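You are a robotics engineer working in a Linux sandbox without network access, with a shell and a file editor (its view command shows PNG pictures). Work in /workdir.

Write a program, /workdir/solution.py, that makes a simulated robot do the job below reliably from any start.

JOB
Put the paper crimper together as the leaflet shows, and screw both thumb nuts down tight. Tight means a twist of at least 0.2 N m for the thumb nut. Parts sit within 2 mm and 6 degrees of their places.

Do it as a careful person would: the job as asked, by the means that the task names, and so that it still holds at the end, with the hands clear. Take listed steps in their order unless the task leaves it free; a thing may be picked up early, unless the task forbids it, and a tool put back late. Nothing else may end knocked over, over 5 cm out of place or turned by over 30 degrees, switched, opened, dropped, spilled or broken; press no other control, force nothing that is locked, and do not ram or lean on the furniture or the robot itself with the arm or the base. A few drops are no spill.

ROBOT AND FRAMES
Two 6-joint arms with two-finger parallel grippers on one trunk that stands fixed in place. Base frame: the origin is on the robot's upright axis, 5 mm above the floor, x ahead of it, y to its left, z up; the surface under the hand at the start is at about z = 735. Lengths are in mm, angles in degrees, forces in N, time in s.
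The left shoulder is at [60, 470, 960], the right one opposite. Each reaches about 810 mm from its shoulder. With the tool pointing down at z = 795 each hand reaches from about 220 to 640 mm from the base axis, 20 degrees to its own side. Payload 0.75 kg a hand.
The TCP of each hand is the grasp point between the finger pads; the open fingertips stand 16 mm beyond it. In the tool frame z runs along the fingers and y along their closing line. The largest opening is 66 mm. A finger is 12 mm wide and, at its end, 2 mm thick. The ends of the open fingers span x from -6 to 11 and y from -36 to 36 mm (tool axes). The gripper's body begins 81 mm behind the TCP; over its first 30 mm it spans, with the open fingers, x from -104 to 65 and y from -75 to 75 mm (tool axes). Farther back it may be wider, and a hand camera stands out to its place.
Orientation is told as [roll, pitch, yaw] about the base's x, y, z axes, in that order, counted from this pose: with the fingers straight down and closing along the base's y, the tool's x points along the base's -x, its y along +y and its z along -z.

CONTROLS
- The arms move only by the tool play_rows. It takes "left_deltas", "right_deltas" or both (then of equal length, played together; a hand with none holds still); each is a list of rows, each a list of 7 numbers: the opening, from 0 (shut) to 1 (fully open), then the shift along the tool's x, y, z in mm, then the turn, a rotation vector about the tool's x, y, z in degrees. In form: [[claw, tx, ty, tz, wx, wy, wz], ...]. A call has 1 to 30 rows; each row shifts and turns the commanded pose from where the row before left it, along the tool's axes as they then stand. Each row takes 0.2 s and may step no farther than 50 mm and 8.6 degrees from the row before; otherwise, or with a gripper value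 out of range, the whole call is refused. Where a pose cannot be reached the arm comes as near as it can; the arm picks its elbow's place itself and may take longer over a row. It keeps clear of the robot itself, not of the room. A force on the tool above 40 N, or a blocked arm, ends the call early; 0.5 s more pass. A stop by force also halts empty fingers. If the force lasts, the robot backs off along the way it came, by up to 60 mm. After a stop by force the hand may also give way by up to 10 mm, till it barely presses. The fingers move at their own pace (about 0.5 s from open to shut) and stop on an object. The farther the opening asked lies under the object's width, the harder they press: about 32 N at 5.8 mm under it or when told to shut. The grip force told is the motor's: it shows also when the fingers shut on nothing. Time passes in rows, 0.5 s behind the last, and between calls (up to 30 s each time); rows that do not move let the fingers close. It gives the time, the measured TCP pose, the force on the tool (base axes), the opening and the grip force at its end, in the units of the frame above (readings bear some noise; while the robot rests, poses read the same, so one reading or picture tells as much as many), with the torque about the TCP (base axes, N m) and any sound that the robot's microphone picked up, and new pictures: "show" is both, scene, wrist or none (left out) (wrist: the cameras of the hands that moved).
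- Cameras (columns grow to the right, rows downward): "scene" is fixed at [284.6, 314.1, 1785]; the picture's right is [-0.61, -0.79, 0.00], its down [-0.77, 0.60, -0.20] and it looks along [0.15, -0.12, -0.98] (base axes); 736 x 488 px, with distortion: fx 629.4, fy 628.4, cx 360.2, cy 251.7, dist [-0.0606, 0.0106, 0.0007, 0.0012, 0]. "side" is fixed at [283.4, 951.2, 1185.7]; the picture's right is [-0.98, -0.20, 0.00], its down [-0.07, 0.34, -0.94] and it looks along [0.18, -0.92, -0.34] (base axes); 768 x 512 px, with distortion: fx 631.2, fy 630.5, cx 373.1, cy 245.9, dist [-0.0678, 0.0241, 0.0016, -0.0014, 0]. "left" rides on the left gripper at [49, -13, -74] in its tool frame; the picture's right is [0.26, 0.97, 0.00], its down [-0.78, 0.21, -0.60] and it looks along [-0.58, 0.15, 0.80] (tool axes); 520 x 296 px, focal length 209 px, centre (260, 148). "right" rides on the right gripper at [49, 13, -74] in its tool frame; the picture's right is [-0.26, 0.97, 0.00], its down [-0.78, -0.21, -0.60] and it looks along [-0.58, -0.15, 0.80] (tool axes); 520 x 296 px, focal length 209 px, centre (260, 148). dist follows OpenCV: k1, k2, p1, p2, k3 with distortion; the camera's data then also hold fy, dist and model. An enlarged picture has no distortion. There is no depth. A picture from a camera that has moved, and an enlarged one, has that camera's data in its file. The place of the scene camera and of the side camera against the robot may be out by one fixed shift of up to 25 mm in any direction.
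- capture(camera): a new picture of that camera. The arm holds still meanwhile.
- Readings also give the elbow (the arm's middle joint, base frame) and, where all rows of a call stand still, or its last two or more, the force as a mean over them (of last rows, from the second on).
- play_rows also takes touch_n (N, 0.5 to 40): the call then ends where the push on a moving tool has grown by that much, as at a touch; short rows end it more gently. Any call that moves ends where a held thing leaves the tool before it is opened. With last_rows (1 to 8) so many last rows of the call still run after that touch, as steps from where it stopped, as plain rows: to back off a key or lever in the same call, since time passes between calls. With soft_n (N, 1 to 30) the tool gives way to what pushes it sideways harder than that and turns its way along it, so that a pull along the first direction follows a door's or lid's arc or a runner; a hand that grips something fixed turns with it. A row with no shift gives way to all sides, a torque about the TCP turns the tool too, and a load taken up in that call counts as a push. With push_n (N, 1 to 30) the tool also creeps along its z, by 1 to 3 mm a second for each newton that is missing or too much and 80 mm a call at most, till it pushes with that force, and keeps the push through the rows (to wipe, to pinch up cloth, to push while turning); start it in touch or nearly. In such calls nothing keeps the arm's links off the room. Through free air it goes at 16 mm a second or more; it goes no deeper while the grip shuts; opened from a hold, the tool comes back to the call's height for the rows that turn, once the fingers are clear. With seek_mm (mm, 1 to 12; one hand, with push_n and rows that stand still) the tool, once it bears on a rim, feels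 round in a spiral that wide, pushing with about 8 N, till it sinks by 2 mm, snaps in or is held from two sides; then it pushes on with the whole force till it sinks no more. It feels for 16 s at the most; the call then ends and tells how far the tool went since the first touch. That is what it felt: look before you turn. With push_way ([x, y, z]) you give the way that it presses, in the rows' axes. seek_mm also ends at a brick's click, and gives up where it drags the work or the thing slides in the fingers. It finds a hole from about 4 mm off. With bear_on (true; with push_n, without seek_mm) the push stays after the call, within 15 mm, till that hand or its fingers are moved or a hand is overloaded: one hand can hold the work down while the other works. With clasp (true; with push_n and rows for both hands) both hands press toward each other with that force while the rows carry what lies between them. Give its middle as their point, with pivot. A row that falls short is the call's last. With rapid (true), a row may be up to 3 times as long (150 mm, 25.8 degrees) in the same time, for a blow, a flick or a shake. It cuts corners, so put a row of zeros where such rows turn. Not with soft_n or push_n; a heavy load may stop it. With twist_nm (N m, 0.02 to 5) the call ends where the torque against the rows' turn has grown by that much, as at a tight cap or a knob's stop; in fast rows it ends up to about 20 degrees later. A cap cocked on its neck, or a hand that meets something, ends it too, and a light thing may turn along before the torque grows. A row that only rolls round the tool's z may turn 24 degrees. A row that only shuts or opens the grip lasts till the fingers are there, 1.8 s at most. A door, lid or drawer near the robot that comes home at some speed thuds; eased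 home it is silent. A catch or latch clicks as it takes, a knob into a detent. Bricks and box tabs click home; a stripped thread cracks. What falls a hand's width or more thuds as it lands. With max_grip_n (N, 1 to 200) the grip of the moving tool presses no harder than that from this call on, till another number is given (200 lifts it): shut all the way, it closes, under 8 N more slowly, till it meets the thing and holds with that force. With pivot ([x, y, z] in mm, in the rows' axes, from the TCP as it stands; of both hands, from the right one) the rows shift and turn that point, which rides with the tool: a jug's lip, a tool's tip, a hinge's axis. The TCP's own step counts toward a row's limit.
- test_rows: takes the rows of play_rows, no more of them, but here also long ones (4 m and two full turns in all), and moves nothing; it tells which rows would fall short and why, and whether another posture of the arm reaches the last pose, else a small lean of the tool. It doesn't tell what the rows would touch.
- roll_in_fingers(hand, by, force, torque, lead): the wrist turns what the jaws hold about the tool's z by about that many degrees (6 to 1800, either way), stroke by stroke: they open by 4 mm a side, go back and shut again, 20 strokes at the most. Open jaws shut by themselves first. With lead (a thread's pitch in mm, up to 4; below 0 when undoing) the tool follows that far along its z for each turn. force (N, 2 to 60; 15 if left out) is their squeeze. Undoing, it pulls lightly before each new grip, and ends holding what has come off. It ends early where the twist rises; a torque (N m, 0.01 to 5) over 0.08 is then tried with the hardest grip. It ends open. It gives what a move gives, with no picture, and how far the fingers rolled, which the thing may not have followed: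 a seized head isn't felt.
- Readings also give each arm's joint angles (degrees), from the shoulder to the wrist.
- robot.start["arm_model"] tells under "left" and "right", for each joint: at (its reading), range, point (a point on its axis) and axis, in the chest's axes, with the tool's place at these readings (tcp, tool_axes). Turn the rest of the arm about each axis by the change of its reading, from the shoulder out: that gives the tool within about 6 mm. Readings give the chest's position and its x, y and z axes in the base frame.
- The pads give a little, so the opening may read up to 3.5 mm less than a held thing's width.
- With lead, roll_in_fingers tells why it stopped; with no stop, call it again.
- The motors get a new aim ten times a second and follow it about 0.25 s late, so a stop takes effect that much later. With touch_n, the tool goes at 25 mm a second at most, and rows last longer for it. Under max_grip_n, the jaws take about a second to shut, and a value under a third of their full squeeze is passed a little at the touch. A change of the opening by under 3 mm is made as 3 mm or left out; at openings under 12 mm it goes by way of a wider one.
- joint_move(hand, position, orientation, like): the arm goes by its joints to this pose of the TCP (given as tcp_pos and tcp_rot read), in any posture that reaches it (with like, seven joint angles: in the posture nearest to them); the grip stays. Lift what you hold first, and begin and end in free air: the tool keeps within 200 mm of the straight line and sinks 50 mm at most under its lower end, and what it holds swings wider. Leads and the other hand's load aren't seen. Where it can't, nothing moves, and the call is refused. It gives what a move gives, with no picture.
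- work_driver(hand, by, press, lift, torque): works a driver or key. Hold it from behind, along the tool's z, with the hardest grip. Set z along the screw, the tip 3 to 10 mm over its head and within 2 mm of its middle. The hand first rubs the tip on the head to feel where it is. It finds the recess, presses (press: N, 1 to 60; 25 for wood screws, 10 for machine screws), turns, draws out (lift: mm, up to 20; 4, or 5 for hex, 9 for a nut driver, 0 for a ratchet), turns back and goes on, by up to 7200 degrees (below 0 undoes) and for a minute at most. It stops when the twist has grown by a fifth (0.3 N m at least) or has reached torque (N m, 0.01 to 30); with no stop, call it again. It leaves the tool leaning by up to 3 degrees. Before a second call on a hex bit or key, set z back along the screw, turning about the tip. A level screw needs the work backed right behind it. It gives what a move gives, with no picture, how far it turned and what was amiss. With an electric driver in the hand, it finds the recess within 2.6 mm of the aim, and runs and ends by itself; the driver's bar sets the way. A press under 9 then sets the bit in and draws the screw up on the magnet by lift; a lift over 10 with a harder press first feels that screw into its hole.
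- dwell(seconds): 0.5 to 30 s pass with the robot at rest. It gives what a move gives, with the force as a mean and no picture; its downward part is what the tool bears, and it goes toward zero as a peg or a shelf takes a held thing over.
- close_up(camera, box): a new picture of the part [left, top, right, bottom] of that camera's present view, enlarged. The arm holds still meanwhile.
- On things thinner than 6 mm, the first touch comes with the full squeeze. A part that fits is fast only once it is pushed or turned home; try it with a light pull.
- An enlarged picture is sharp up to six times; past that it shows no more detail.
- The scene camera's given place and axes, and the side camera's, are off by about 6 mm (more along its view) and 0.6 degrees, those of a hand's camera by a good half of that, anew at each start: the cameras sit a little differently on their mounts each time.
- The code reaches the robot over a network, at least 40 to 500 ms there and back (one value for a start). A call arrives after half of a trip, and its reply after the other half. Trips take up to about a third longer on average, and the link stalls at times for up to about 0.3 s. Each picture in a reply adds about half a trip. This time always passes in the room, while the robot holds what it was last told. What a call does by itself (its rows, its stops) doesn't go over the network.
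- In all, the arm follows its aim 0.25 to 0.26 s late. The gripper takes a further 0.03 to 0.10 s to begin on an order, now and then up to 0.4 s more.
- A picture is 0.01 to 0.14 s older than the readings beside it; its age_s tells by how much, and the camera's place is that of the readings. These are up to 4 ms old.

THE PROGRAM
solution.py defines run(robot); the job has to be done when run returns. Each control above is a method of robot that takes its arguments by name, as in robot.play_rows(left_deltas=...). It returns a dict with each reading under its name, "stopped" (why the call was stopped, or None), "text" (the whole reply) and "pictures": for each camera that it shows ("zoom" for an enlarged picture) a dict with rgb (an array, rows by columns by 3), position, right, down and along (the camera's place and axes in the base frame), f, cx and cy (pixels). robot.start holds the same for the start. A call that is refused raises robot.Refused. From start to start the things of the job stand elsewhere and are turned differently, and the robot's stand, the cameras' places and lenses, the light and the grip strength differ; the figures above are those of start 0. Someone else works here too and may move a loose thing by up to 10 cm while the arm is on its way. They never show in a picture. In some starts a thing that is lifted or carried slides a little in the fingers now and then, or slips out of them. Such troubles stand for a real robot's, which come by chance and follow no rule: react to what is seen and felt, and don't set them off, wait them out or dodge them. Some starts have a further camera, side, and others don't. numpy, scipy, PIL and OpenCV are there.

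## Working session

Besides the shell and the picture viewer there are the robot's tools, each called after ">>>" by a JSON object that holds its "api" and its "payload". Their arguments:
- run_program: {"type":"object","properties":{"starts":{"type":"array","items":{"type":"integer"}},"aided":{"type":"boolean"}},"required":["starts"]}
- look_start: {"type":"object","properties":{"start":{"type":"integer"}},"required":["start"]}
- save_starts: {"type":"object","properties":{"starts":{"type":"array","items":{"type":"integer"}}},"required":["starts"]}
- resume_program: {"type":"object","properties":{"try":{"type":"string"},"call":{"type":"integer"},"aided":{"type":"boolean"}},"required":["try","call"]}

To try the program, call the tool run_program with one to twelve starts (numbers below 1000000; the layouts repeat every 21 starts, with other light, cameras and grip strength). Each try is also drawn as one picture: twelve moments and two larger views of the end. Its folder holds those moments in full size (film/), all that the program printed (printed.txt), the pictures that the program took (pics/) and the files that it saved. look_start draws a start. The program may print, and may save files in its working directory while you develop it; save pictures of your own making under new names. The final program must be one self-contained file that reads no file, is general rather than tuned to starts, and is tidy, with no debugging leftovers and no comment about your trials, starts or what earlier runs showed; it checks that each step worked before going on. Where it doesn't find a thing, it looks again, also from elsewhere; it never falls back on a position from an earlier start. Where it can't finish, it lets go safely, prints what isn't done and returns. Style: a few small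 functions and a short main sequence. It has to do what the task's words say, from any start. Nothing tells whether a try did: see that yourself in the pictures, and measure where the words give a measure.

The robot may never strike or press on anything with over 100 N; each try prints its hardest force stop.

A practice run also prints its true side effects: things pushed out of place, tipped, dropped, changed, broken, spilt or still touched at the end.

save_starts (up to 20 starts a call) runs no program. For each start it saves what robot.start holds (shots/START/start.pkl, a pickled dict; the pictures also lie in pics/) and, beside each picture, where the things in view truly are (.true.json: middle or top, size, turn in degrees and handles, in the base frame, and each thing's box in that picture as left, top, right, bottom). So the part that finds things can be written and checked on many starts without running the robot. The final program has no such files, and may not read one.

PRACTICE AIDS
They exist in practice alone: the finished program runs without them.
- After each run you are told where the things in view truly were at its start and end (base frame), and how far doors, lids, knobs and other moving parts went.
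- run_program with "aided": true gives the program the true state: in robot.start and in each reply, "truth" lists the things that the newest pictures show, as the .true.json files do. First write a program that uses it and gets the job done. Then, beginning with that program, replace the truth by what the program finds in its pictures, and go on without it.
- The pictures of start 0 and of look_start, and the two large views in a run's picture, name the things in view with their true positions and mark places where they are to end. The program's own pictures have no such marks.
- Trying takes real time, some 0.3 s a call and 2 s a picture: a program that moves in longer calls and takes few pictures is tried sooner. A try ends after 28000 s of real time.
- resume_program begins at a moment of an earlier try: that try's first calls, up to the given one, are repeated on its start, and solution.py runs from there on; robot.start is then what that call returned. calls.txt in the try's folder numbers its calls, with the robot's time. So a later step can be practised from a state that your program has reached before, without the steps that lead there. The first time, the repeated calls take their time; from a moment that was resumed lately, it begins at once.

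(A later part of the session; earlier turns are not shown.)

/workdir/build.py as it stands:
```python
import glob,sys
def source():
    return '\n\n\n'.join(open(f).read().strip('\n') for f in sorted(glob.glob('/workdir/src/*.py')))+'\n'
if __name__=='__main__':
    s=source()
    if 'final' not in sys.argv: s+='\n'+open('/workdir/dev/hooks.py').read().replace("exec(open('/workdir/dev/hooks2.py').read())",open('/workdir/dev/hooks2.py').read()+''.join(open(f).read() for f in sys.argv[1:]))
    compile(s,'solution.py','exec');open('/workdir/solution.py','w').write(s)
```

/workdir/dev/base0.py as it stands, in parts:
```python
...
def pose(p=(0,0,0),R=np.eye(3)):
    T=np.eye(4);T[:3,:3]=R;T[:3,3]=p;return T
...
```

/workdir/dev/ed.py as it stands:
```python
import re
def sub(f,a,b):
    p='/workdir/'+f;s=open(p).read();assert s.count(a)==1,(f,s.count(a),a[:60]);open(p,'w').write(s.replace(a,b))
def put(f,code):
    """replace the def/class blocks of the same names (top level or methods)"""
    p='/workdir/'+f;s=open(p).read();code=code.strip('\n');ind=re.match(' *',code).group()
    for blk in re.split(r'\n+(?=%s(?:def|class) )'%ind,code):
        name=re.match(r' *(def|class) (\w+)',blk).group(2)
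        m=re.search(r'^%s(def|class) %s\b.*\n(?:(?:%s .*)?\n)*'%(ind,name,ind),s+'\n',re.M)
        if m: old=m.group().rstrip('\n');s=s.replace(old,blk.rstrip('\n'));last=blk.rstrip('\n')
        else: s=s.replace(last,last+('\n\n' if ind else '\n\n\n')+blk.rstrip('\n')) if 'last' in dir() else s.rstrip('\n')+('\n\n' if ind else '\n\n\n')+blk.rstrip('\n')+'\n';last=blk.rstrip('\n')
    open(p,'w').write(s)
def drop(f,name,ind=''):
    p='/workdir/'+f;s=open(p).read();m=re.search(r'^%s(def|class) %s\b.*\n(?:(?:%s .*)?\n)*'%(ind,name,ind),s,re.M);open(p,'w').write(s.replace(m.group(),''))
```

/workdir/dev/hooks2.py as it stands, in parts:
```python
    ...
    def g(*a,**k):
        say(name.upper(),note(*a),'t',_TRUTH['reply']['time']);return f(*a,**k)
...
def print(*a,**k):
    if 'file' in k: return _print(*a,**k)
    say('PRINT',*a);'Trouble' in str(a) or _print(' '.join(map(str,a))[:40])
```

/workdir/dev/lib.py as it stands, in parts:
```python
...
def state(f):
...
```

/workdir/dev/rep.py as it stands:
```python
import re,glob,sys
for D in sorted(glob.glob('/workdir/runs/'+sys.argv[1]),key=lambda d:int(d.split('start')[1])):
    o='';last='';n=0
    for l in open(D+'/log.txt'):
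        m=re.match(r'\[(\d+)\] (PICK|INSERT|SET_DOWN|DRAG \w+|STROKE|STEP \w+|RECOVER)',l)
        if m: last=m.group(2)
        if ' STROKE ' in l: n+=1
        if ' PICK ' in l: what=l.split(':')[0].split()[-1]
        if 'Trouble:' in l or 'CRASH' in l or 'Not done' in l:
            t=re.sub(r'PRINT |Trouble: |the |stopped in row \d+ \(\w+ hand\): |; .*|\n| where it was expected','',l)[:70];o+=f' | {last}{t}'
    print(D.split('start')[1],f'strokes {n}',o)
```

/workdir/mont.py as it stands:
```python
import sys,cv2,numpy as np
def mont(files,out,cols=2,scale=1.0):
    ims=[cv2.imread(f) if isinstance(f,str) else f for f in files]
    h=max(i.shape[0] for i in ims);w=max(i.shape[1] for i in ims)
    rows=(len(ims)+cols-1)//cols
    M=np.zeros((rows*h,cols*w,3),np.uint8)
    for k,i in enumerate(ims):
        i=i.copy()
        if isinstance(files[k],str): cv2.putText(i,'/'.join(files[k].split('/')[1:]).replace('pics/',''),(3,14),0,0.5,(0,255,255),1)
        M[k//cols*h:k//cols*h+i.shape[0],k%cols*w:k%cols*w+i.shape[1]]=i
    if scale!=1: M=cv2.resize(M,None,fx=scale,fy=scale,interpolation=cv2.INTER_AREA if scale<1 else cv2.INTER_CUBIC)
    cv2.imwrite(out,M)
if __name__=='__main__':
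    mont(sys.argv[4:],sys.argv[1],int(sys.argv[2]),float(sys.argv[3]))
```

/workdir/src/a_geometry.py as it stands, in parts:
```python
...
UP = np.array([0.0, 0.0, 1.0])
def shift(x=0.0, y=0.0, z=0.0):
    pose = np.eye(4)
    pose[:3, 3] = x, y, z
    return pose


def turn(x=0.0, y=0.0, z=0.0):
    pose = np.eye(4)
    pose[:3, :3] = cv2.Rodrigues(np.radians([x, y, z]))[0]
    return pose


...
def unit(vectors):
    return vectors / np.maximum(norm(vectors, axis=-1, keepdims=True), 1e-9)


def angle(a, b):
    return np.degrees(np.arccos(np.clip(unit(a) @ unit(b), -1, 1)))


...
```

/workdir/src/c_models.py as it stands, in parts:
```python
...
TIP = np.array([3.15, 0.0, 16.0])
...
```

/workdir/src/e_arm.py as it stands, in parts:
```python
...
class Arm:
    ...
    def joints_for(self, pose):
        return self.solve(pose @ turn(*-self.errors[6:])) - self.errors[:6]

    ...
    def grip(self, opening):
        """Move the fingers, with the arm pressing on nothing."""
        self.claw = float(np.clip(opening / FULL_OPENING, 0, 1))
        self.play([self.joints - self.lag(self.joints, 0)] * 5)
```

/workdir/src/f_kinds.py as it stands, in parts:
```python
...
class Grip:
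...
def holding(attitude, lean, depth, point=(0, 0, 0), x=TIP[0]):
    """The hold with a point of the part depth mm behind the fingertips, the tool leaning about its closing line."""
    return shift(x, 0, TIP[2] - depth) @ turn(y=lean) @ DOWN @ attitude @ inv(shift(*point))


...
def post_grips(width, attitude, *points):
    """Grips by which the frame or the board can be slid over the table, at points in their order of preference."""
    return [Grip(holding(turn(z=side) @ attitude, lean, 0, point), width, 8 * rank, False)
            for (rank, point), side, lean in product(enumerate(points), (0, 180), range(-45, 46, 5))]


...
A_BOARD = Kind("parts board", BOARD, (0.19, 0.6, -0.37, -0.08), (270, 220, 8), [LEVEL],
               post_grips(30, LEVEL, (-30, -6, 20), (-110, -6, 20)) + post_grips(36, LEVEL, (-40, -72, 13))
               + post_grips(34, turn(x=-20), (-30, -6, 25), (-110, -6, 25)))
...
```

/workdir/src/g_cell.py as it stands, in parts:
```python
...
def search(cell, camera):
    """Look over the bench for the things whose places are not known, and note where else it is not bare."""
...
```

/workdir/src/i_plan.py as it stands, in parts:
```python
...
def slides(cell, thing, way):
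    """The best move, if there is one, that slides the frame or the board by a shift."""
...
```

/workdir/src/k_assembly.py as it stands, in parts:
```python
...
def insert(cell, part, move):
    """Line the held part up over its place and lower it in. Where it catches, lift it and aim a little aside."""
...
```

```bash
cd /workdir && ls runs/057_start41 | head -40 | tr '\n' ' '; cat dev/lib.py | head -40; grep -n "DRAG" -B3 -A6 dev/hooks*.py | head -60; sed -n '1095,1105p' runs/057_start41/calls.txt | cut -c1-250
```

```text
calls.txt dbg film film.png log.txt pics printed.txt solution.py state_0.pkl state_1090.pkl state_132.pkl state_357.pkl state_392.pkl state_479.pkl state_535.pkl state_576.pkl state_833.pkl import sys,pickle,glob,json,time
sys.path.insert(0,'/workdir')
for _f in sorted(glob.glob('/workdir/src/*.py')): exec(compile(open(_f).read(),_f,'exec'))
from mont import mont
np.set_printoptions(precision=2,suppress=True,linewidth=160)
def draw(view,items,blockers=(),zoom=1,text=''):
    im=cv2.resize(view.rgb[:,:,::-1],None,fx=zoom,fy=zoom,interpolation=cv2.INTER_CUBIC).copy()
    for k,(shape,pose) in enumerate(items):
        _,px,_=outline(view,shape,pose,blockers,most=900)
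        for u,v in (px+.5)*zoom-.5: im[int(round(v)),int(round(u))]=[(0,0,255),(255,0,255),(0,255,255),(255,255,0)][k%4]
    cv2.putText(im,text,(3,14),0,.5,(0,255,255))
    return im
def camera_pose(p):
    pose=shift(*p['position']);pose[:3,:3]=Rotation.from_matrix(np.c_[p['right'],p['down'],p['along']]).as_matrix();return pose
import os
def load(f):
    d=pickle.load(open(f,'rb'));d['view']=View(dict(rgb=cv2.imread(os.path.dirname(f)+'/../'+d['file'])[:,:,::-1].copy(),f=d['f'],cx=d['c'][0],cy=d['c'][1]),d['cam'])
    d['name']=d['shape'];d['shape']=eval(d['shape']);d['blockers']=[(eval(s),p) for s,p in d['blockers']];return d
def card(d,pose=None,text='',w=390):
    pose=d['pose'] if pose is None else pose;v=d['view'];px=v.project(apply(pose,d['shape'].corners));lo,hi=np.clip(px.min(0),0,v.size),np.clip(px.max(0),0,v.size)
    z=float(np.clip(min(w/(hi[0]-lo[0]+40),w*.66/(hi[1]-lo[1]+30)),.3,3));h=int(w*.66)
    im=cv2.warpAffine(v.rgb[:,:,::-1],np.c_[np.eye(2)*z,(w/2,h/2)-z*(lo+hi)/2],(w,h),flags=cv2.INTER_LINEAR)
    for u,y in (outline(v,d['shape'],pose,d['blockers'],most=600)[1]-(lo+hi)/2)*z+(w/2,h/2):
        if 0<=u<w-1 and 0<=y<h-1: im[int(round(y)),int(round(u))]=(255,0,255) if d['name'] in('NUT','DRIVE_ROLLER','BOARD') else (0,0,255)
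    cv2.rectangle(im,(0,0),(w,14),0,-1);cv2.putText(im,text,(2,11),0,.4,(0,255,255));return im
def state(f):
    s=pickle.load(open('/workdir/runs/'+f+'.pkl','rb'))
    class R: start={**s['reply'],**s['start'],'pictures':s['plain']}
    c=Cell(R);c.table=s['table'];c.scene.mount=s['scene']
    c.things=[Thing(globals()[k],p,q) for k,p,q in s['things']];c.leaflet,c.frame,c.board=c.things[:3]
    for k,p in s['homes'].items(): c.things[k].slid_from=(p,)
    for a,v in zip(c.arms,s['arms']): a.errors,a.trim,a.claw,a.command,a.camera.mount,k,a.hold=v;a.load=None if k is None else c.things[k]
    return c
1095 1760.5 s joint_move
1096 1762.9 s joint_move
1097 1765.7 s play_rows
1098 1767.3 s play_rows
1099 1769.3 s play_rows
1100 1771.2 s play_rows
1101 1773.4 s play_rows
1102 1775.6 s play_rows
1103 1777.2 s play_rows
1104 1782.3 s play_rows
1105 1783.9 s play_rows
```

```bash
cd /workdir && cat dev/hooks2.py | cut -c1-220; cd dev; cat > tb.py <<'E'
from lib import *
def show(c,way,tag):
    for m in slides(c,c.board,way):
        tool=c.board.pose@inv(m.grip.hold);pt=(inv(m.grip.hold)@shift(*TIP))[:3,3]
        print(tag,way[:2,3].round(),m.arm.name,m.grip.width,'pt',pt.round(),'cost',round(m.cost,1),'lean',round(angle(-tool[:3,2],UP)),'way in tool',(inv(tool)[:3,:3]@unit(way[:3,3])).round(2))
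for f in sorted(glob.glob('/workdir/runs/05[4-7]*/log.txt')):
    L=open(f).read();import re
    m=re.search(r'\[(\d+)\] STEP tidy_up',L)
    if not m: continue
    tail=L[m.start():];n=tail.count('DRAG parts');lost=tail.count('Trouble')
    if not n: continue
    D=f.split('/')[-2];c=state(f'{D}/state_{m.group(1)}');back=(c.board.slid_from[0]-c.board.pose)[:2,3]
    show(c,shift(*back-15*unit(back)),f'{D} drags {n} troubles {lost}')
E
timeout 550 python tb.py
```

```text
_CELL=[]
_sight=sight
def sight(cell,arm,thing,guesses,span,*a,**k):
    _CELL[:]=[cell]
    try: p=_sight(cell,arm,thing,guesses,span,*a,**k)
    except Trouble: say('  sight FAILED',thing.kind.name,'dbg',_N[0],f'{_LAST[0]:.2f}');raise
    by=sys._getframe(1).f_code.co_name;extra=''
    if thing is cell.frame and arm.load: extra=f'HELD in frame {to_step(inv(p)@arm.tool@arm.hold)} F {np.array(_TRUTH["reply"][arm.name+"_contact_force"])}'
    elif thing is arm.load and norm((p-cell.frame.pose)[:2,3])<70: extra=f'HELD in frame {desc(inv(cell.frame.pose)@p)}'
    elif thing is not cell.frame and norm((p-cell.frame.pose)[:2,3])<60 and arm.load is None: extra=f'in frame {desc(inv(cell.frame.pose)@p)}'
    say(f'  {by} {thing.kind.name.split()[-1]} d{_N[0]} {_LAST[0]:.2f} moved {to_step(inv(guesses[0])@p)}',extra);return p
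_LAST=[0];_match2=match
def match(*a,**k):
    r=_match2(*a,**k);_LAST[:]=[max(r[1],_LAST[0]) if _LAST[-1] is a[0] else r[1],a[0]];return r
def _wrap(name,note=lambda *a:''):
    f=globals()[name]
    def g(*a,**k):
        say(name.upper(),note(*a),'t',_TRUTH['reply']['time']);return f(*a,**k)
    globals()[name]=g
_wrap('pick',lambda c,p,m:f'{versus(p)} | {m.arm.name} lean {angle(-(p.pose@inv(m.grip.hold))[:3,2],UP):.0f} w {m.grip.width:.0f} cost {m.cost:.0f} final {m.final}')
_wrap('insert',lambda c,p,m:f'open {m.arm.opening} slip {to_step(inv(m.grip.hold)@m.arm.hold)}');_wrap('set_down',lambda c,p,m:desc(m.target))
_wrap('drag',lambda c,t,m:f'{t.kind.name} {m[:2,3]}');_wrap('recover')
_KINDS={k:v for k,v in globals().items() if isinstance(v,Kind)}
def checkpoint(cell):
    idx=lambda t:None if t is None else cell.things.index(t)
    pickle.dump(dict(table=cell.table,scene=cell.scene.mount,plain={c.name:c.plain for c in (cell.scene,cell.left.camera,cell.right.camera)},start={k:cell.robot.start[k] for k in('arm_model','chest position')},things=[([
      arms=[(a.errors,a.trim,a.claw,a.command,a.camera.mount,idx(a.load),a.hold) for a in cell.arms],reply={k:v for k,v in _TRUTH['reply'].items() if k!='pictures'}),open(f'state_{_CALLS[0]}.pkl','wb'))
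def restore(robot,f):
    s=pickle.load(open(f,'rb'));robot.start={**s['reply'],**robot.start,**s['start'],'pictures':s['plain']};_TRUTH['reply']=robot.start;c=Cell(robot);c.table=s['table'];c.scene.mount=s['scene'];_CALLS[0]=int(f.split('_')
    c.things=[Thing(_KINDS[k],p,q) for k,p,q in s['things']];c.leaflet,c.frame,c.board=c.things[:3]
    for k,p in s['homes'].items(): c.things[k].slid_from=(p,)
    for a,v in zip(c.arms,s['arms']): a.errors,a.trim,a.claw,a.command,a.camera.mount,k,a.hold=v;a.load=None if k is None else c.things[k]
    return c
_persist=persist
def persist(c,step,*d):
    checkpoint(c);say('STEP',step.__name__,getattr(d[0],'name','') if d else '','t',_TRUTH['reply']['time']);return _persist(c,step,*d)
_TW=[];_swivel=swivel;_stroke=stroke
def swivel(arm,s,a,b):
    _swivel(arm,s,a,b)
    if b>a: _TW.append(int(round(100*arm.twist)));_TRUTH['grip']=_TRUTH['reply']['left_grasp_force']
def stroke(arm,step,*a):
    _TW.clear()
    try: return _stroke(arm,step,*a)
    finally: say('STROKE',step,*_TW,'grip',_TRUTH.get('grip'))
_print=print
def print(*a,**k):
    if 'file' in k: return _print(*a,**k)
    say('PRINT',*a);'Trouble' in str(a) or _print(' '.join(map(str,a))[:40])
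054_start352 drags 1 troubles 0 [27. -5.] right 34 pt [-30.  -6.  25.] cost 1.6 lean 22 way in tool [ 0.21 -0.93  0.31]
054_start358 drags 1 troubles 0 [ 49. -27.] right 36 pt [-40. -72.  13.] cost 0.6 lean 0 way in tool [ 0.45 -0.89  0.  ]
057_start1045 drags 1 troubles 0 [ 43. -75.] right 36 pt [-40. -72.  13.] cost 0.8 lean 0 way in tool [ 0.85 -0.52  0.  ]
057_start20 drags 2 troubles 1 [  69. -124.] right 34 pt [-30.  -6.  25.] cost 4.4 lean 28 way in tool [ 0.93 -0.27 -0.23]
057_start373 drags 1 troubles 0 [ 43. -76.] right 36 pt [-40. -72.  13.] cost 0.8 lean 0 way in tool [ 0.85 -0.53  0.  ]
057_start377 drags 1 troubles 0 [ 89. -49.] right 34 pt [-30.  -6.  25.] cost 2.3 lean 21 way in tool [ 0.64 -0.74  0.22]
057_start393 drags 2 troubles 2 [ 16. -53.] right 34 pt [-30.  -6.  25.] cost 3.9 lean 28 way in tool [ 0.95 -0.12 -0.3 ]
057_start41 drags 5 troubles 4 [  72. -127.] right 34 pt [-30.  -6.  25.] cost 4.3 lean 28 way in tool [ 0.93 -0.3  -0.22]
```

```bash
cd /workdir/dev; cat > tb.py <<'E'
from lib import *
import re
def show(c,way,tag):
    o='';G=A_BOARD.grips
    for w in (30,36,34):
        A_BOARD.grips=[g for g in G if g.width==w]
        for m in slides(c,c.board,way):
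            tool=c.board.pose@inv(m.grip.hold)
            o+=f' | {m.arm.name[0]}{w} c{m.cost:.1f}(g{m.grip.cost}) lean{angle(-tool[:3,2],UP):.0f} x{abs((inv(tool)[:3,:3]@unit(way[:3,3]))[0]):.2f}'
    A_BOARD.grips=G;print(tag,way[:2,3].round(),o)
for f in sorted(glob.glob('/workdir/runs/0[4-9]*/log.txt')):
    L=open(f).read();D=f.split('/')[-2]
    m=re.search(r'\[(\d+)\] STEP tidy_up',L)
    if not m: continue
    tail=L[m.start():];n=tail.count('DRAG parts');lost=tail.count('Trouble')
    if not n: continue
    try: c=state(f'{D}/state_{m.group(1)}')
    except Exception as e: continue
    back=(c.board.slid_from[0]-c.board.pose)[:2,3]
    show(c,shift(*back-15*unit(back)),f'{D} drags {n} troubles {lost}')
E
timeout 550 python tb.py
```

```text
043_start1045 drags 1 troubles 0 [ 44. -76.]  | r30 c1.2(g0) lean10 x0.84 | r36 c0.8(g0) lean0 x0.85 | r34 c1.1(g0) lean20 x0.85
044_start307 drags 1 troubles 0 [36. 31.]  | r30 c4.3(g0) lean30 x0.62 | r36 c4.4(g0) lean10 x0.70 | r34 c2.6(g0) lean25 x0.63
045_start309 drags 1 troubles 0 [ 17. -54.]  | l30 c12.7(g8) lean20 x0.93 | r36 c6.4(g0) lean15 x0.96 | r34 c3.9(g0) lean28 x0.95
045_start310 drags 1 troubles 0 [ 44. -78.]  | r30 c1.2(g0) lean10 x0.84 | r36 c0.8(g0) lean0 x0.85 | r34 c1.1(g0) lean20 x0.85
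049_start316 drags 1 troubles 0 [ -4. -70.]  | r30 c1.4(g0) lean15 x0.97 | r36 c1.1(g0) lean0 x1.00 | r34 c1.4(g0) lean21 x1.00
050_start323 drags 8 troubles 8 [26. 10.]  | r30 c3.8(g0) lean25 x0.24 | r36 c2.1(g0) lean5 x0.26 | r34 c1.8(g0) lean21 x0.24
050_start328 drags 1 troubles 0 [33. 30.]  | r30 c4.4(g0) lean30 x0.64 | r36 c4.4(g0) lean10 x0.72 | r34 c2.6(g0) lean25 x0.65
050_start330 drags 1 troubles 0 [27.  8.]  | r30 c4.2(g0) lean25 x0.13 | r36 c2.2(g0) lean5 x0.14 | r34 c1.9(g0) lean21 x0.11
050_start331 drags 1 troubles 0 [ 22. -97.]  | r30 c6.6(g0) lean40 x0.74 | r36 c7.3(g0) lean20 x0.90 | r34 c3.9(g0) lean32 x0.91
052_start332 drags 1 troubles 0 [25. -3.]  | l30 c7.0(g0) lean35 x0.06 | l36 c4.9(g0) lean15 x0.07 | l34 c3.5(g0) lean28 x0.05
053_start349 drags 1 troubles 0 [ 61. -34.]  | r30 c5.3(g0) lean35 x0.33 | r36 c5.9(g0) lean15 x0.39 | r34 c3.2(g0) lean28 x0.49
054_start352 drags 1 troubles 0 [27. -5.]  | r30 c2.6(g0) lean20 x0.14 | r36 c2.1(g0) lean5 x0.15 | r34 c1.6(g0) lean22 x0.21
054_start358 drags 1 troubles 0 [ 49. -27.]  | r30 c0.3(g0) lean0 x0.45 | r36 c0.6(g0) lean0 x0.45 | r34 c1.1(g0) lean20 x0.45
057_start1045 drags 1 troubles 0 [ 43. -75.]  | r30 c1.2(g0) lean10 x0.84 | r36 c0.8(g0) lean0 x0.85 | r34 c1.1(g0) lean20 x0.85
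057_start20 drags 2 troubles 1 [  69. -124.]  | r36 c6.8(g0) lean15 x0.92 | r34 c4.4(g0) lean28 x0.93
057_start373 drags 1 troubles 0 [ 43. -76.]  | r30 c1.2(g0) lean15 x0.82 | r36 c0.8(g0) lean0 x0.85 | r34 c1.1(g0) lean20 x0.85
057_start377 drags 1 troubles 0 [ 89. -49.]  | r36 c2.7(g0) lean5 x0.61 | r34 c2.3(g0) lean21 x0.64
057_start393 drags 2 troubles 2 [ 16. -53.]  | l30 c12.7(g8) lean20 x0.93 | r36 c6.4(g0) lean15 x0.96 | r34 c3.9(g0) lean28 x0.95
057_start41 drags 5 troubles 4 [  72. -127.]  | r36 c6.8(g0) lean15 x0.92 | r34 c4.3(g0) lean28 x0.93
```

```bash
cd /workdir && python - <<'E'
import sys;sys.path.insert(0,'dev')
from ed import *
sub('src/f_kinds.py','''    return [Grip(holding(turn(z=side) @ attitude, lean, 0, point), width, 8 * rank, False)
''','''    askew = angle(attitude[:3, 2], UP)      # then only the edges of the pads bear
    return [Grip(holding(turn(z=side) @ attitude, lean, 0, point), width, 8 * rank + askew / 3, False)
''')
E
sed -n 30p runs/057_start41/log.txt | cut -c1-900; sed -n '43,50p' runs/057_start41/log.txt | cut -c1-200; cd dev; cat > tf.py <<'E'
from lib import *
import re
for f in sorted(glob.glob('/workdir/runs/0[4-9]*/log.txt')):
    L=open(f).read();D=f.split('/')[-2]
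    m=re.search(r'\[(\d+)\] STEP fit_part drive.*\n.*\n.*DRAG frame \[(.*?)\].*\n((?:.*\n){4})',L)
    if not m: continue
    try: c=state(f'{D}/state_{m.group(1)}')
    except Exception as e: continue
    way=shift(*map(float,m.group(2).split()))
    for mv in slides(c,c.frame,way):
        tool=c.frame.pose@inv(mv.grip.hold);pt=(inv(mv.grip.hold)@shift(*TIP))[:3,3]
        if norm(way[:3,3])>100 or 'Trouble' in m.group(3): print(D,way[:2,3].round(),mv.arm.name,pt.round(),'r',round(norm((c.frame.pose[:3,3]-mv.arm.shoulder)[:2])),'lean',round(angle(-tool[:3,2],UP)),(inv(tool)[:3,:3]@unit(way[:3,3])).round(2),mv.arm.joints_for(tool)[1:3].round(),'TROUBLE '+m.group(3).split('Trouble')[1][40:100] if 'Trouble' in m.group(3) else '')
E
timeout 550 python tf.py
```

```text
[147] play_rows STOP stopped in row 6 (left hand): the force on the tool passed its limit at 40 N (the readings are from after the stop); the commanded pose is now the measured one | left joints allow a turn about the tool's z of: [90.0, -250.0] / stops so far: 1, the hardest at 40 N / stopped in row 6 (left hand): the force on the tool passed its limit at 40 N (the readings are from after the stop); the commanded pose is now the measured one
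[186]    bearing block: [ 317.4 -143.7  754.7] yaw 88.7 tilt 0.0
[189]   examine frame d135 0.75 moved [-0.9 -1.9  1.3 -0.2 -0.   0.3] 
[189] DRAG frame [-106.1  106.1] t 229.9
[192]   take_hold frame d136 0.86 moved [ 0.  -0.5 -0.9 -0.2  0.1 -0. ] 
[195]   take_hold frame d137 0.87 moved [ 0.1  0.1  0.1 -0.  -0.  -0.1] 
[243] search scene 22.9s
[243]    leaflet: [773.3 106.2 746.7] yaw -86.2 tilt 0.0
[243]    frame: [487. 222. 746.] yaw -62.5 tilt 0.0
054_start352 [-35. 130.] left [-40.   0.  36.] r 590 lean 45 [-0.13 -0.98 -0.13] [41. 94.] 
054_start358 [-54. 203.] left [-40.   0.  36.] r 638 lean 45 [ 0.02  1.   -0.02] [51. 73.] 
057_start1045 [-90. 156.] left [-40.   0.  36.] r 653 lean 45 [-0.3 -0.9 -0.3] [53. 70.] 
057_start20 [-117.  117.] left [-40.   0.  36.] r 650 lean 45 [-0.17 -0.97 -0.17] [60. 56.] 
057_start373 [-90. 156.] left [-40.   0.  36.] r 654 lean 45 [-0.3 -0.9 -0.3] [52. 70.] 
057_start377 [-117.  117.] left [-40.   0.  36.] r 649 lean 45 [-0.17 -0.97 -0.17] [59. 56.] 
057_start41 [-117.  117.] left [-40.   0.  36.] r 649 lean 45 [-0.17 -0.97 -0.17] [59. 56.] TROUBLE  (left hand): the force on the tool passed its limit at 40 N
```

```bash
cd /workdir/dev; timeout 570 python mc3.py 'range(21)' 2>&1 | sed 's/np.int64//g' | sort -k2 -n | cut -c1-150; cd ..; python build.py
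```

```text
ok 0 0   f[-16  58]l12 |rL7 |rL2 |bR2 L0 |bR1 L0 |pL3 |nL0 |nR0 L2  9s
ok 1 1   f[-82 143]l12 p[ 0 75]r30 |rR4 L0 |rR2 L0 |bR1 L1 |bR19 L0 |pL11 |nR0 L2 |nR1 L2  18s
ok 2 2   |rL11 |rL2 |bL11 |bR7 L0 |pL3 |nL1 |nR0 L0  7s
ok 3 3   |rL2 |rL1 |bL12 |bR2 L0 |pL2 |nL11 L0 |nR0 L2  9s
ok 4 4   p[-29   8]r30 |rL10 L0 |rL7 |bR46 L1 |bR0 L1 |pL5 |nR0 L3 |nR0 L2  15s
ok 5 5   |rL6 L0 |rL4 |bR0 L1 |bR0 L1 |pL3 |nR2 L0 |nR4 L0  12s
ok 6 6   |rL11 |rL2 |bL1 |bR5 L1 |pL3 |nR21 L0 |nR4 L0  8s
ok 7 7   f[ 0 60]l12 |rL10 L0 |rL5 |bL0 |bR0 L1 |pL4 |nL6 L1 |nR2 L0  12s
ok 8 8   f[-64  64]l12 p[-29   8]r30 |rR9 L0 |rR3 L0 |bL4 |bR18 L20 L19 L1 |pL9 |nR1 L1 |nR0 L0  39s
ok 9 9   p[-15 -26]l30 |rL7 L0 |rL4 |bR28 L0 |bR4 L1 |pL4 |nL2 |nR2 L0  79s
ok 10 10   |rL8 L1 |rL3 |bL0 |bR14 L1 |pL4 |nR0 L3 |nR0 L0  11s
ok 11 11   f[-16  58]l12 |rR7 L0 |rR2 L0 |bR8 L1 |bR0 L1 |pL6 |nR1 L2 |nR1 L0  15s
ok 12 12   f[-37  65]l12 |rL10 L0 |rL6 |bR13 L0 |bL9 |pL5 |nR0 L1 |nR0 L0  12s
ok 13 13   f[-35 130]l12 p[-42 -42]r30 |rR10 L0 |rR3 L0 |bL1 |bL5 |pL11 |nL5 L0 |nR1 L0  33s
ok 14 14   f[-31 116]l12 p[-45   0]r30 |rR4 L0 |rR1 L0 |bL28 L0 |bR0 L1 |pL8 |nL0 |nR2 L0  27s
ok 15 15   f[ 0 90]l12 p[-19  72]l30 |rL10 L1 |rL8 |bL1 |bL0 |pL5 |nR13 L1 |nR4 L0  38s
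ok 16 16   f[-52  91]l12 p[-29   8]r30 |rR8 L1 |rR3 L1 |bR0 L1 |bR3 L0 |pL11 |nL1 |nR14 L0  14s
ok 17 17   p[-26  15]l34 |rL11 L0 |rL4 |bL1 |bR18 L0 |pL4 |nR0 L2 |nR0 L0  67s
ok 18 18   f[-30  52]l12 |rL11 L0 |rL9 |bR9 L0 |bR0 L1 |pL5 |nR0 L1 |nR3 L0  13s
ok 19 19   |rL7 |rL2 |bL16 L1 |bL0 |pL2 |nR5 L0 |nL0  14s
ok 20 20   f[-117  117]l12 p[-82 143]r34 |rL13 L0 |rL9 |bR13 R17 L1 |bR0 L1 |pL5 |nR0 L1 |nR0 L0  63s
```

>>> {"api": "run_program", "payload": {"starts": [398,419,414,379,380,381,382,383,384,385,386,387]}}

```text
start 398: the program ran to its end; ended at 1985 s after 1145 calls; force stops 0; side effects: none; picture: runs/058_start398/film.png
truly, at the start (base frame, mm): crimper frame middle [606.0, 113.0, 805.0], turned -59.0 degrees; drive roller middle [681.0, -113.0, 778.0], turned 95.0 degrees; upper roller middle [615.0, -111.0, 778.0], turned -84.0 degrees; bearing block middle [519.0, -254.0, 755.0], turned -85.0 degrees; bearing block middle [318.0, -147.0, 754.0], turned -91.0 degrees; top plate middle [549.0, -125.0, 770.0], turned -82.0 degrees; thumb nut middle [434.0, -139.0, 754.0], turned 179.0 degrees; thumb nut middle [592.0, -366.0, 754.0], turned -19.0 degrees; crimper parts board middle [630.0, -180.0, 766.0], turned -82.0 degrees
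truly, at the end (base frame, mm): crimper frame middle [493.0, 222.0, 805.0], turned -61.0 degrees; drive roller middle [498.0, 213.0, 793.0], turned -151.0 degrees; upper roller middle [493.0, 222.0, 822.0], turned 29.0 degrees; bearing block middle [474.0, 257.0, 835.0], turned 119.0 degrees; bearing block middle [513.0, 187.0, 835.0], turned 119.0 degrees; top plate middle [493.0, 222.0, 848.0], turned -60.0 degrees; thumb nut middle [529.0, 197.0, 860.0], turned -124.0 degrees; thumb nut middle [457.0, 247.0, 860.0], turned 57.0 degrees
A thumb nut is down, with 0.34 N m at th
A thumb nut is down, with 0.38 N m at th
The crimper is assembled and both thumb

start 419: the program ran to its end; ended at 1904 s after 1049 calls; force stops 0; side effects: none; picture: runs/058_start419/film.png
truly, at the start (base frame, mm): crimper frame middle [606.0, 113.0, 797.0], turned -59.0 degrees; drive roller middle [681.0, -113.0, 770.0], turned 95.0 degrees; upper roller middle [615.0, -111.0, 770.0], turned -84.0 degrees; bearing block middle [519.0, -254.0, 747.0], turned -85.0 degrees; bearing block middle [318.0, -147.0, 746.0], turned -91.0 degrees; top plate middle [549.0, -125.0, 762.0], turned -82.0 degrees; thumb nut middle [434.0, -139.0, 746.0], turned 179.0 degrees; thumb nut middle [592.0, -366.0, 746.0], turned -19.0 degrees; crimper parts board middle [630.0, -180.0, 757.0], turned -82.0 degrees
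truly, at the end (base frame, mm): crimper frame middle [492.0, 222.0, 797.0], turned -61.0 degrees; drive roller middle [497.0, 213.0, 785.0], turned -151.0 degrees; upper roller middle [492.0, 222.0, 814.0], turned -151.0 degrees; bearing block middle [473.0, 257.0, 827.0], turned 119.0 degrees; bearing block middle [511.0, 187.0, 827.0], turned 119.0 degrees; top plate middle [491.0, 222.0, 840.0], turned -61.0 degrees; thumb nut middle [528.0, 196.0, 852.0], turned -153.0 degrees; thumb nut middle [456.0, 248.0, 852.0], turned 70.0 degrees
A thumb nut is down, with 0.37 N m at th
A thumb nut is down, with 0.41 N m at th
The crimper is assembled and both thumb

start 414: the program ran to its end; ended at 1858 s after 1013 calls; force stops 0; side effects: none; picture: runs/058_start414/film.png
truly, at the start (base frame, mm): crimper frame middle [532.0, 183.0, 790.0], turned -108.0 degrees; drive roller middle [608.0, -34.0, 763.0], turned 104.0 degrees; upper roller middle [542.0, -35.0, 763.0], turned -101.0 degrees; bearing block middle [391.0, 11.0, 739.0], turned -114.0 degrees; bearing block middle [311.0, 9.0, 739.0], turned 61.0 degrees; top plate middle [476.0, -51.0, 755.0], turned -80.0 degrees; thumb nut middle [677.0, -196.0, 747.0], turned -47.0 degrees; thumb nut middle [602.0, -215.0, 747.0], turned 93.0 degrees; crimper parts board middle [559.0, -103.0, 751.0], turned -80.0 degrees
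truly, at the end (base frame, mm): crimper frame middle [528.0, 253.0, 790.0], turned -108.0 degrees; drive roller middle [524.0, 243.0, 778.0], turned 162.0 degrees; upper roller middle [528.0, 253.0, 807.0], turned 162.0 degrees; bearing block middle [515.0, 215.0, 821.0], turned -108.0 degrees; bearing block middle [540.0, 291.0, 821.0], turned 72.0 degrees; top plate middle [527.0, 252.0, 833.0], turned -108.0 degrees; thumb nut middle [533.0, 209.0, 845.0], turned 18.0 degrees; thumb nut middle [522.0, 297.0, 845.0], turned -173.0 degrees
A thumb nut is down, with 0.37 N m at th
A thumb nut is down, with 0.43 N m at th
The crimper is assembled and both thumb

start 379: the program ran to its end; ended at 2165 s after 1090 calls; force stops 0; side effects: none; picture: runs/058_start379/film.png
truly, at the start (base frame, mm): crimper frame middle [566.0, 90.0, 801.0], turned -77.0 degrees; drive roller middle [569.0, -154.0, 774.0], turned 86.0 degrees; upper roller middle [504.0, -142.0, 774.0], turned -93.0 degrees; bearing block middle [363.0, -290.0, 750.0], turned -177.0 degrees; bearing block middle [491.0, -258.0, 758.0], turned 39.0 degrees; top plate middle [436.0, -146.0, 766.0], turned -91.0 degrees; thumb nut middle [499.0, -324.0, 758.0], turned 5.0 degrees; thumb nut middle [341.0, -163.0, 750.0], turned 40.0 degrees; crimper parts board middle [508.0, -212.0, 761.0], turned -91.0 degrees
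truly, at the end (base frame, mm): crimper frame middle [486.0, 219.0, 801.0], turned -80.0 degrees; drive roller middle [488.0, 208.0, 789.0], turned -170.0 degrees; upper roller middle [486.0, 219.0, 818.0], turned 10.0 degrees; bearing block middle [479.0, 258.0, 831.0], turned -80.0 degrees; bearing block middle [493.0, 180.0, 831.0], turned -80.0 degrees; top plate middle [486.0, 219.0, 844.0], turned -79.0 degrees; thumb nut middle [460.0, 255.0, 856.0], turned 100.0 degrees; thumb nut middle [512.0, 183.0, 856.0], turned 28.0 degrees; crimper parts board middle [507.0, -195.0, 761.0], turned -91.0 degrees
A thumb nut is down, with 0.32 N m at th
A thumb nut is down, with 0.35 N m at th
The crimper is assembled and both thumb

start 380: the program ran to its end; ended at 1383 s after 826 calls; force stops 0; side effects: none; picture: runs/058_start380/film.png
truly, at the start (base frame, mm): crimper frame middle [543.0, 294.0, 809.0], turned -116.0 degrees; drive roller middle [583.0, 78.0, 782.0], turned 90.0 degrees; upper roller middle [517.0, 84.0, 782.0], turned -88.0 degrees; bearing block middle [470.0, -113.0, 766.0], turned 106.0 degrees; bearing block middle [468.0, 158.0, 759.0], turned -16.0 degrees; top plate middle [450.0, 75.0, 774.0], turned -86.0 degrees; thumb nut middle [480.0, -185.0, 758.0], turned -153.0 degrees; thumb nut middle [303.0, -15.0, 758.0], turned 113.0 degrees; crimper parts board middle [527.0, 15.0, 769.0], turned -86.0 degrees; crimper leaflet middle [790.0, 223.0, 883.0], turned -93.0 degrees
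truly, at the end (base frame, mm): crimper frame middle [541.0, 294.0, 809.0], turned -116.0 degrees; drive roller middle [537.0, 285.0, 797.0], turned 154.0 degrees; upper roller middle [541.0, 295.0, 826.0], turned -26.0 degrees; bearing block middle [559.0, 330.0, 839.0], turned -116.0 degrees; bearing block middle [524.0, 259.0, 839.0], turned 64.0 degrees; top plate middle [541.0, 294.0, 852.0], turned 64.0 degrees; thumb nut middle [542.0, 338.0, 864.0], turned -89.0 degrees; thumb nut middle [540.0, 250.0, 864.0], turned 127.0 degrees
A thumb nut is down, with 0.40 N m at th
A thumb nut is down, with 0.42 N m at th
The crimper is assembled and both thumb

start 381: the program ran to its end; ended at 1567 s after 901 calls; force stops 0; side effects: none; picture: runs/058_start381/film.png
truly, at the start (base frame, mm): crimper frame middle [489.0, 314.0, 796.0], turned -77.0 degrees; drive roller middle [544.0, 117.0, 769.0], turned 102.0 degrees; upper roller middle [478.0, 115.0, 769.0], turned -86.0 degrees; bearing block middle [591.0, 119.0, 754.0], turned -178.0 degrees; bearing block middle [561.0, -156.0, 746.0], turned -40.0 degrees; top plate middle [412.0, 97.0, 761.0], turned -79.0 degrees; thumb nut middle [439.0, -158.0, 745.0], turned 33.0 degrees; thumb nut middle [567.0, 22.0, 753.0], turned -113.0 degrees; crimper parts board middle [496.0, 47.0, 757.0], turned -79.0 degrees; crimper leaflet middle [745.0, 332.0, 870.0], turned -89.0 degrees
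truly, at the end (base frame, mm): crimper frame middle [489.0, 314.0, 796.0], turned -77.0 degrees; drive roller middle [491.0, 304.0, 784.0], turned -167.0 degrees; upper roller middle [489.0, 314.0, 814.0], turned -167.0 degrees; bearing block middle [498.0, 275.0, 827.0], turned -77.0 degrees; bearing block middle [479.0, 353.0, 827.0], turned 103.0 degrees; top plate middle [489.0, 314.0, 839.0], turned -77.0 degrees; thumb nut middle [461.0, 348.0, 851.0], turned 70.0 degrees; thumb nut middle [516.0, 279.0, 851.0], turned -131.0 degrees
A thumb nut is down, with 0.28 N m at th
A thumb nut is down, with 0.30 N m at th
The crimper is assembled and both thumb

start 382: the program ran to its end; ended at 1798 s after 1065 calls; force stops 0; side effects: none; picture: runs/058_start382/film.png
truly, at the start (base frame, mm): crimper frame middle [490.0, 194.0, 791.0], turned -89.0 degrees; drive roller middle [594.0, 7.0, 764.0], turned 95.0 degrees; upper roller middle [528.0, 9.0, 764.0], turned -78.0 degrees; bearing block middle [255.0, -48.0, 740.0], turned 8.0 degrees; bearing block middle [506.0, -255.0, 740.0], turned 68.0 degrees; top plate middle [461.0, -4.0, 756.0], turned -83.0 degrees; thumb nut middle [377.0, -184.0, 740.0], turned 113.0 degrees; thumb nut middle [451.0, -309.0, 740.0], turned -140.0 degrees; crimper parts board middle [542.0, -60.0, 751.0], turned -83.0 degrees; crimper leaflet middle [793.0, 147.0, 864.0], turned -90.0 degrees
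truly, at the end (base frame, mm): crimper frame middle [490.0, 195.0, 791.0], turned -89.0 degrees; drive roller middle [490.0, 185.0, 779.0], turned -179.0 degrees; upper roller middle [490.0, 195.0, 808.0], turned -179.0 degrees; bearing block middle [490.0, 155.0, 821.0], turned 91.0 degrees; bearing block middle [489.0, 235.0, 821.0], turned -89.0 degrees; top plate middle [490.0, 195.0, 834.0], turned -89.0 degrees; thumb nut middle [509.0, 155.0, 846.0], turned 149.0 degrees; thumb nut middle [470.0, 234.0, 846.0], turned 69.0 degrees
A thumb nut is down, with 0.34 N m at th
A thumb nut is down, with 0.36 N m at th
The crimper is assembled and both thumb

start 383: the program ran to its end; ended at 1639 s after 910 calls; force stops 0; side effects: none; picture: runs/058_start383/film.png
truly, at the start (base frame, mm): crimper frame middle [455.0, 253.0, 791.0], turned -67.0 degrees; drive roller middle [562.0, 43.0, 764.0], turned 98.0 degrees; upper roller middle [496.0, 43.0, 764.0], turned -78.0 degrees; bearing block middle [509.0, -235.0, 740.0], turned 153.0 degrees; bearing block middle [302.0, -220.0, 740.0], turned -154.0 degrees; top plate middle [430.0, 28.0, 756.0], turned -81.0 degrees; thumb nut middle [565.0, -117.0, 748.0], turned 110.0 degrees; thumb nut middle [502.0, -94.0, 748.0], turned -179.0 degrees; crimper parts board middle [512.0, -25.0, 751.0], turned -81.0 degrees
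truly, at the end (base frame, mm): crimper frame middle [455.0, 252.0, 791.0], turned -67.0 degrees; drive roller middle [458.0, 243.0, 779.0], turned -157.0 degrees; upper roller middle [455.0, 252.0, 808.0], turned -157.0 degrees; bearing block middle [470.0, 216.0, 821.0], turned -67.0 degrees; bearing block middle [440.0, 289.0, 821.0], turned -67.0 degrees; top plate middle [454.0, 253.0, 834.0], turned -67.0 degrees; thumb nut middle [422.0, 282.0, 846.0], turned -174.0 degrees; thumb nut middle [488.0, 223.0, 846.0], turned -127.0 degrees
A thumb nut is down, with 0.39 N m at th
A thumb nut is down, with 0.43 N m at th
The crimper is assembled and both thumb

start 384: the program ran to its end; ended at 1592 s after 924 calls; force stops 0; side effects: none; picture: runs/058_start384/film.png
truly, at the start (base frame, mm): crimper frame middle [471.0, 233.0, 793.0], turned -98.0 degrees; drive roller middle [563.0, 48.0, 766.0], turned 89.0 degrees; upper roller middle [497.0, 57.0, 766.0], turned -95.0 degrees; bearing block middle [337.0, -28.0, 742.0], turned -165.0 degrees; bearing block middle [415.0, -162.0, 743.0], turned 141.0 degrees; top plate middle [429.0, 51.0, 758.0], turned -89.0 degrees; thumb nut middle [620.0, -218.0, 742.0], turned -84.0 degrees; thumb nut middle [622.0, -85.0, 745.0], turned 76.0 degrees; crimper parts board middle [503.0, -13.0, 753.0], turned -89.0 degrees
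truly, at the end (base frame, mm): crimper frame middle [470.0, 233.0, 793.0], turned -98.0 degrees; drive roller middle [468.0, 223.0, 781.0], turned 172.0 degrees; upper roller middle [470.0, 233.0, 810.0], turned 172.0 degrees; bearing block middle [465.0, 194.0, 823.0], turned -98.0 degrees; bearing block middle [476.0, 272.0, 823.0], turned -98.0 degrees; top plate middle [470.0, 234.0, 836.0], turned -98.0 degrees; thumb nut middle [457.0, 275.0, 848.0], turned 13.0 degrees; thumb nut middle [483.0, 191.0, 848.0], turned 1.0 degrees
A thumb nut is down, with 0.29 N m at th
A thumb nut is down, with 0.33 N m at th
The crimper is assembled and both thumb

start 385: the program ran to its end; ended at 1465 s after 926 calls; force stops 0; side effects: none; picture: runs/058_start385/film.png
truly, at the start (base frame, mm): crimper frame middle [530.0, 258.0, 797.0], turned -77.0 degrees; drive roller middle [571.0, 22.0, 770.0], turned 90.0 degrees; upper roller middle [505.0, 29.0, 770.0], turned -82.0 degrees; bearing block middle [442.0, -254.0, 746.0], turned 5.0 degrees; bearing block middle [289.0, 52.0, 746.0], turned 157.0 degrees; top plate middle [437.0, 21.0, 762.0], turned -87.0 degrees; thumb nut middle [598.0, 130.0, 746.0], turned -100.0 degrees; thumb nut middle [590.0, -221.0, 746.0], turned 54.0 degrees; crimper parts board middle [514.0, -40.0, 757.0], turned -87.0 degrees
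truly, at the end (base frame, mm): crimper frame middle [522.0, 294.0, 797.0], turned -81.0 degrees; drive roller middle [523.0, 284.0, 785.0], turned -171.0 degrees; upper roller middle [522.0, 294.0, 814.0], turned -171.0 degrees; bearing block middle [516.0, 333.0, 827.0], turned 99.0 degrees; bearing block middle [527.0, 254.0, 827.0], turned -81.0 degrees; top plate middle [521.0, 294.0, 840.0], turned -81.0 degrees; thumb nut middle [546.0, 257.0, 852.0], turned -142.0 degrees; thumb nut middle [497.0, 330.0, 852.0], turned 143.0 degrees
A thumb nut is down, with 0.39 N m at th
A thumb nut is down, with 0.42 N m at th
The crimper is assembled and both thumb

start 386: the program ran to its end; ended at 1996 s after 1023 calls; force stops 0; side effects: none; picture: runs/058_start386/film.png
truly, at the start (base frame, mm): crimper frame middle [556.0, 181.0, 808.0], turned -57.0 degrees; drive roller middle [612.0, -57.0, 781.0], turned 92.0 degrees; upper roller middle [547.0, -51.0, 781.0], turned -90.0 degrees; bearing block middle [394.0, -17.0, 757.0], turned -83.0 degrees; bearing block middle [690.0, -182.0, 759.0], turned 94.0 degrees; top plate middle [479.0, -61.0, 773.0], turned -86.0 degrees; thumb nut middle [569.0, -176.0, 765.0], turned 120.0 degrees; thumb nut middle [265.0, -90.0, 757.0], turned 34.0 degrees; crimper parts board middle [557.0, -120.0, 768.0], turned -86.0 degrees
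truly, at the end (base frame, mm): crimper frame middle [493.0, 217.0, 808.0], turned -58.0 degrees; drive roller middle [498.0, 208.0, 796.0], turned -148.0 degrees; upper roller middle [493.0, 217.0, 825.0], turned -148.0 degrees; bearing block middle [514.0, 183.0, 838.0], turned -58.0 degrees; bearing block middle [472.0, 250.0, 838.0], turned -58.0 degrees; top plate middle [492.0, 217.0, 851.0], turned -58.0 degrees; thumb nut middle [530.0, 193.0, 863.0], turned -156.0 degrees; thumb nut middle [456.0, 240.0, 863.0], turned -107.0 degrees
A thumb nut is down, with 0.43 N m at th
A thumb nut is down, with 0.38 N m at th
The crimper is assembled and both thumb

start 387: the program ran to its end; ended at 1836 s after 935 calls; force stops 0; side effects: none; picture: runs/058_start387/film.png
truly, at the start (base frame, mm): crimper frame middle [533.0, 260.0, 798.0], turned -94.0 degrees; drive roller middle [594.0, 80.0, 771.0], turned 95.0 degrees; upper roller middle [528.0, 83.0, 771.0], turned -86.0 degrees; bearing block middle [638.0, -45.0, 755.0], turned 63.0 degrees; bearing block middle [436.0, -107.0, 749.0], turned 36.0 degrees; top plate middle [461.0, 69.0, 763.0], turned -83.0 degrees; thumb nut middle [548.0, -167.0, 747.0], turned 178.0 degrees; thumb nut middle [384.0, 105.0, 747.0], turned -142.0 degrees; crimper parts board middle [542.0, 14.0, 759.0], turned -83.0 degrees; crimper leaflet middle [783.0, 290.0, 872.0], turned -84.0 degrees
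truly, at the end (base frame, mm): 
A thumb nut is down, with 0.38 N m at th
Not done: screw the second thumb nut dow
```

```bash
cd /workdir; python dev/rep.py '058*'; grep -n "STEP" runs/058_start387/log.txt; awk '/STEP fasten/{n++} n>=2' runs/058_start387/log.txt | grep -v "leaflet\|parts board:" | cut -c1-190 | head -90
```

```text
379 strokes 18 
380 strokes 18 
381 strokes 18 
382 strokes 18  | PICK[695] right arm stopped: held thing left tool | PICK[769] left arm stopped: held thing left tool
383 strokes 18 
384 strokes 18 
385 strokes 18 
386 strokes 18 
387 strokes 11  | STROKE[454] thumb nut is not | STEP fasten[842] thumb nut is not | RECOVER[854] no hand can take thumb nut | RECOVER[866] no hand can take thumb nut | RECOVER[878] no hand can take thumb nut | RECOVER[890] no hand can take thumb nut | RECOVER[902] no hand can take thumb nut | RECOVER[914] no hand can take thumb nut | RECOVER[926] no hand can take thumb nut | RECOVER[935] Not done: screw second thumb nut down, put parts board back
398 strokes 18  | SET_DOWN[334] upper roller is not
414 strokes 18 
419 strokes 18 
1:[0] STEP get_ready  t 0.0
25:[127] STEP fit_part drive roller t 130.7
44:[193] STEP fit_part upper roller t 306.9
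57:[233] STEP fit_part bearing block t 401.7
76:[291] STEP fit_part bearing block t 546.1
95:[353] STEP fit_part top plate t 668.9
109:[392] STEP fasten  t 727.0
235:[825] STEP fasten  t 1428.0
[825] STEP fasten  t 1428.0
[829]   examine frame d279 0.77 moved [ 2.2 -4.7 -0.4 -0.6 -0.  -3.1] 
[830]   sight FAILED thumb nut dbg 280 0.27
[833] search left 0.1s
[833]    thumb nut: MISSING
[838] search right 2.5s
[838]    thumb nut: [440.5  78.1 768.1] yaw 96.1 tilt 56.0
[842]   sight FAILED thumb nut dbg 283 0.43
[842] PRINT Trouble: the thumb nut is not where it was expected
[842] RECOVER  t 1454.1
[851] search scene 4.0s
[851]    frame: [529.2 256.5 737.4] yaw -97.0 tilt 0.0
[851]    thumb nut: [597.9 203.8 746.2] yaw -179.4 tilt 179.5
[854]   examine nut d291 0.76 moved [-1.2  0.7 -0.8 -0.2 -0.3 -0.1] 
[854] PRINT Trouble: no hand can take the thumb nut
[854] RECOVER  t 1501.2
[863] search scene 3.5s
[863]    frame: [529.1 256.5 737.4] yaw -97.0 tilt 0.0
[863]    thumb nut: [597.9 203.8 746.1] yaw -179.5 tilt 179.7
[866]   examine nut d299 0.76 moved [-1.3  0.5 -1.1 -0.2 -0.1 -0.3] 
[866] PRINT Trouble: no hand can take the thumb nut
[866] RECOVER  t 1553.5
[875] search scene 3.7s
[875]    frame: [529.2 256.6 737.4] yaw -97.0 tilt 0.0
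[875]    thumb nut: [597.9 203.8 746.2] yaw -179.7 tilt 179.5
[878]   examine nut d307 0.77 moved [-1.3  0.7 -0.9 -0.4 -0.2  0.1] 
[878] PRINT Trouble: no hand can take the thumb nut
[878] RECOVER  t 1606.1
[887] search scene 3.6s
[887]    frame: [529.  255.8 737.4] yaw -97.1 tilt 0.0
[887]    thumb nut: [597.9 203.8 746.2] yaw -179.7 tilt 179.5
[890]   examine nut d315 0.76 moved [-1.1  0.5 -0.7 -0.2 -0.3 -0.3] 
[890] PRINT Trouble: no hand can take the thumb nut
[890] RECOVER  t 1657.7
[899] search scene 4.1s
[899]    frame: [529.  255.8 737.4] yaw -97.1 tilt 0.0
[899]    thumb nut: [597.9 203.8 746.2] yaw -179.6 tilt 179.6
[902]   examine nut d323 0.75 moved [-1.2  0.6 -0.7 -0.5 -0.1 -0.5] 
[902] PRINT Trouble: no hand can take the thumb nut
[902] RECOVER  t 1711.4
[911] search scene 3.8s
[911]    frame: [529.1 256.5 737.4] yaw -97.0 tilt 0.0
[911]    thumb nut: [597.9 203.8 746.2] yaw -179.6 tilt 179.5
[914]   examine nut d331 0.77 moved [-1.2  0.5 -1.  -0.3 -0.3  1. ] 
[914] PRINT Trouble: no hand can take the thumb nut
[914] RECOVER  t 1764.1
[923] search scene 3.9s
[923]    frame: [529.2 256.6 737.4] yaw -97.0 tilt 0.0
[923]    thumb nut: [597.9 203.8 746.2] yaw -179.5 tilt 179.5
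[926]   examine nut d339 0.76 moved [-1.3  0.5 -1.2 -0.2 -0.3 -0.5] 
[926] PRINT Trouble: no hand can take the thumb nut
[926] RECOVER  t 1817.3
[935] search scene 4.1s
[935]    frame: [529.2 256.6 737.4] yaw -97.0 tilt 0.0
[935]    thumb nut: [597.9 203.8 746.2] yaw -179.5 tilt 179.5
[935] PRINT Not done: screw the second thumb nut down, put the parts board back
[935] cpu 738.3
```

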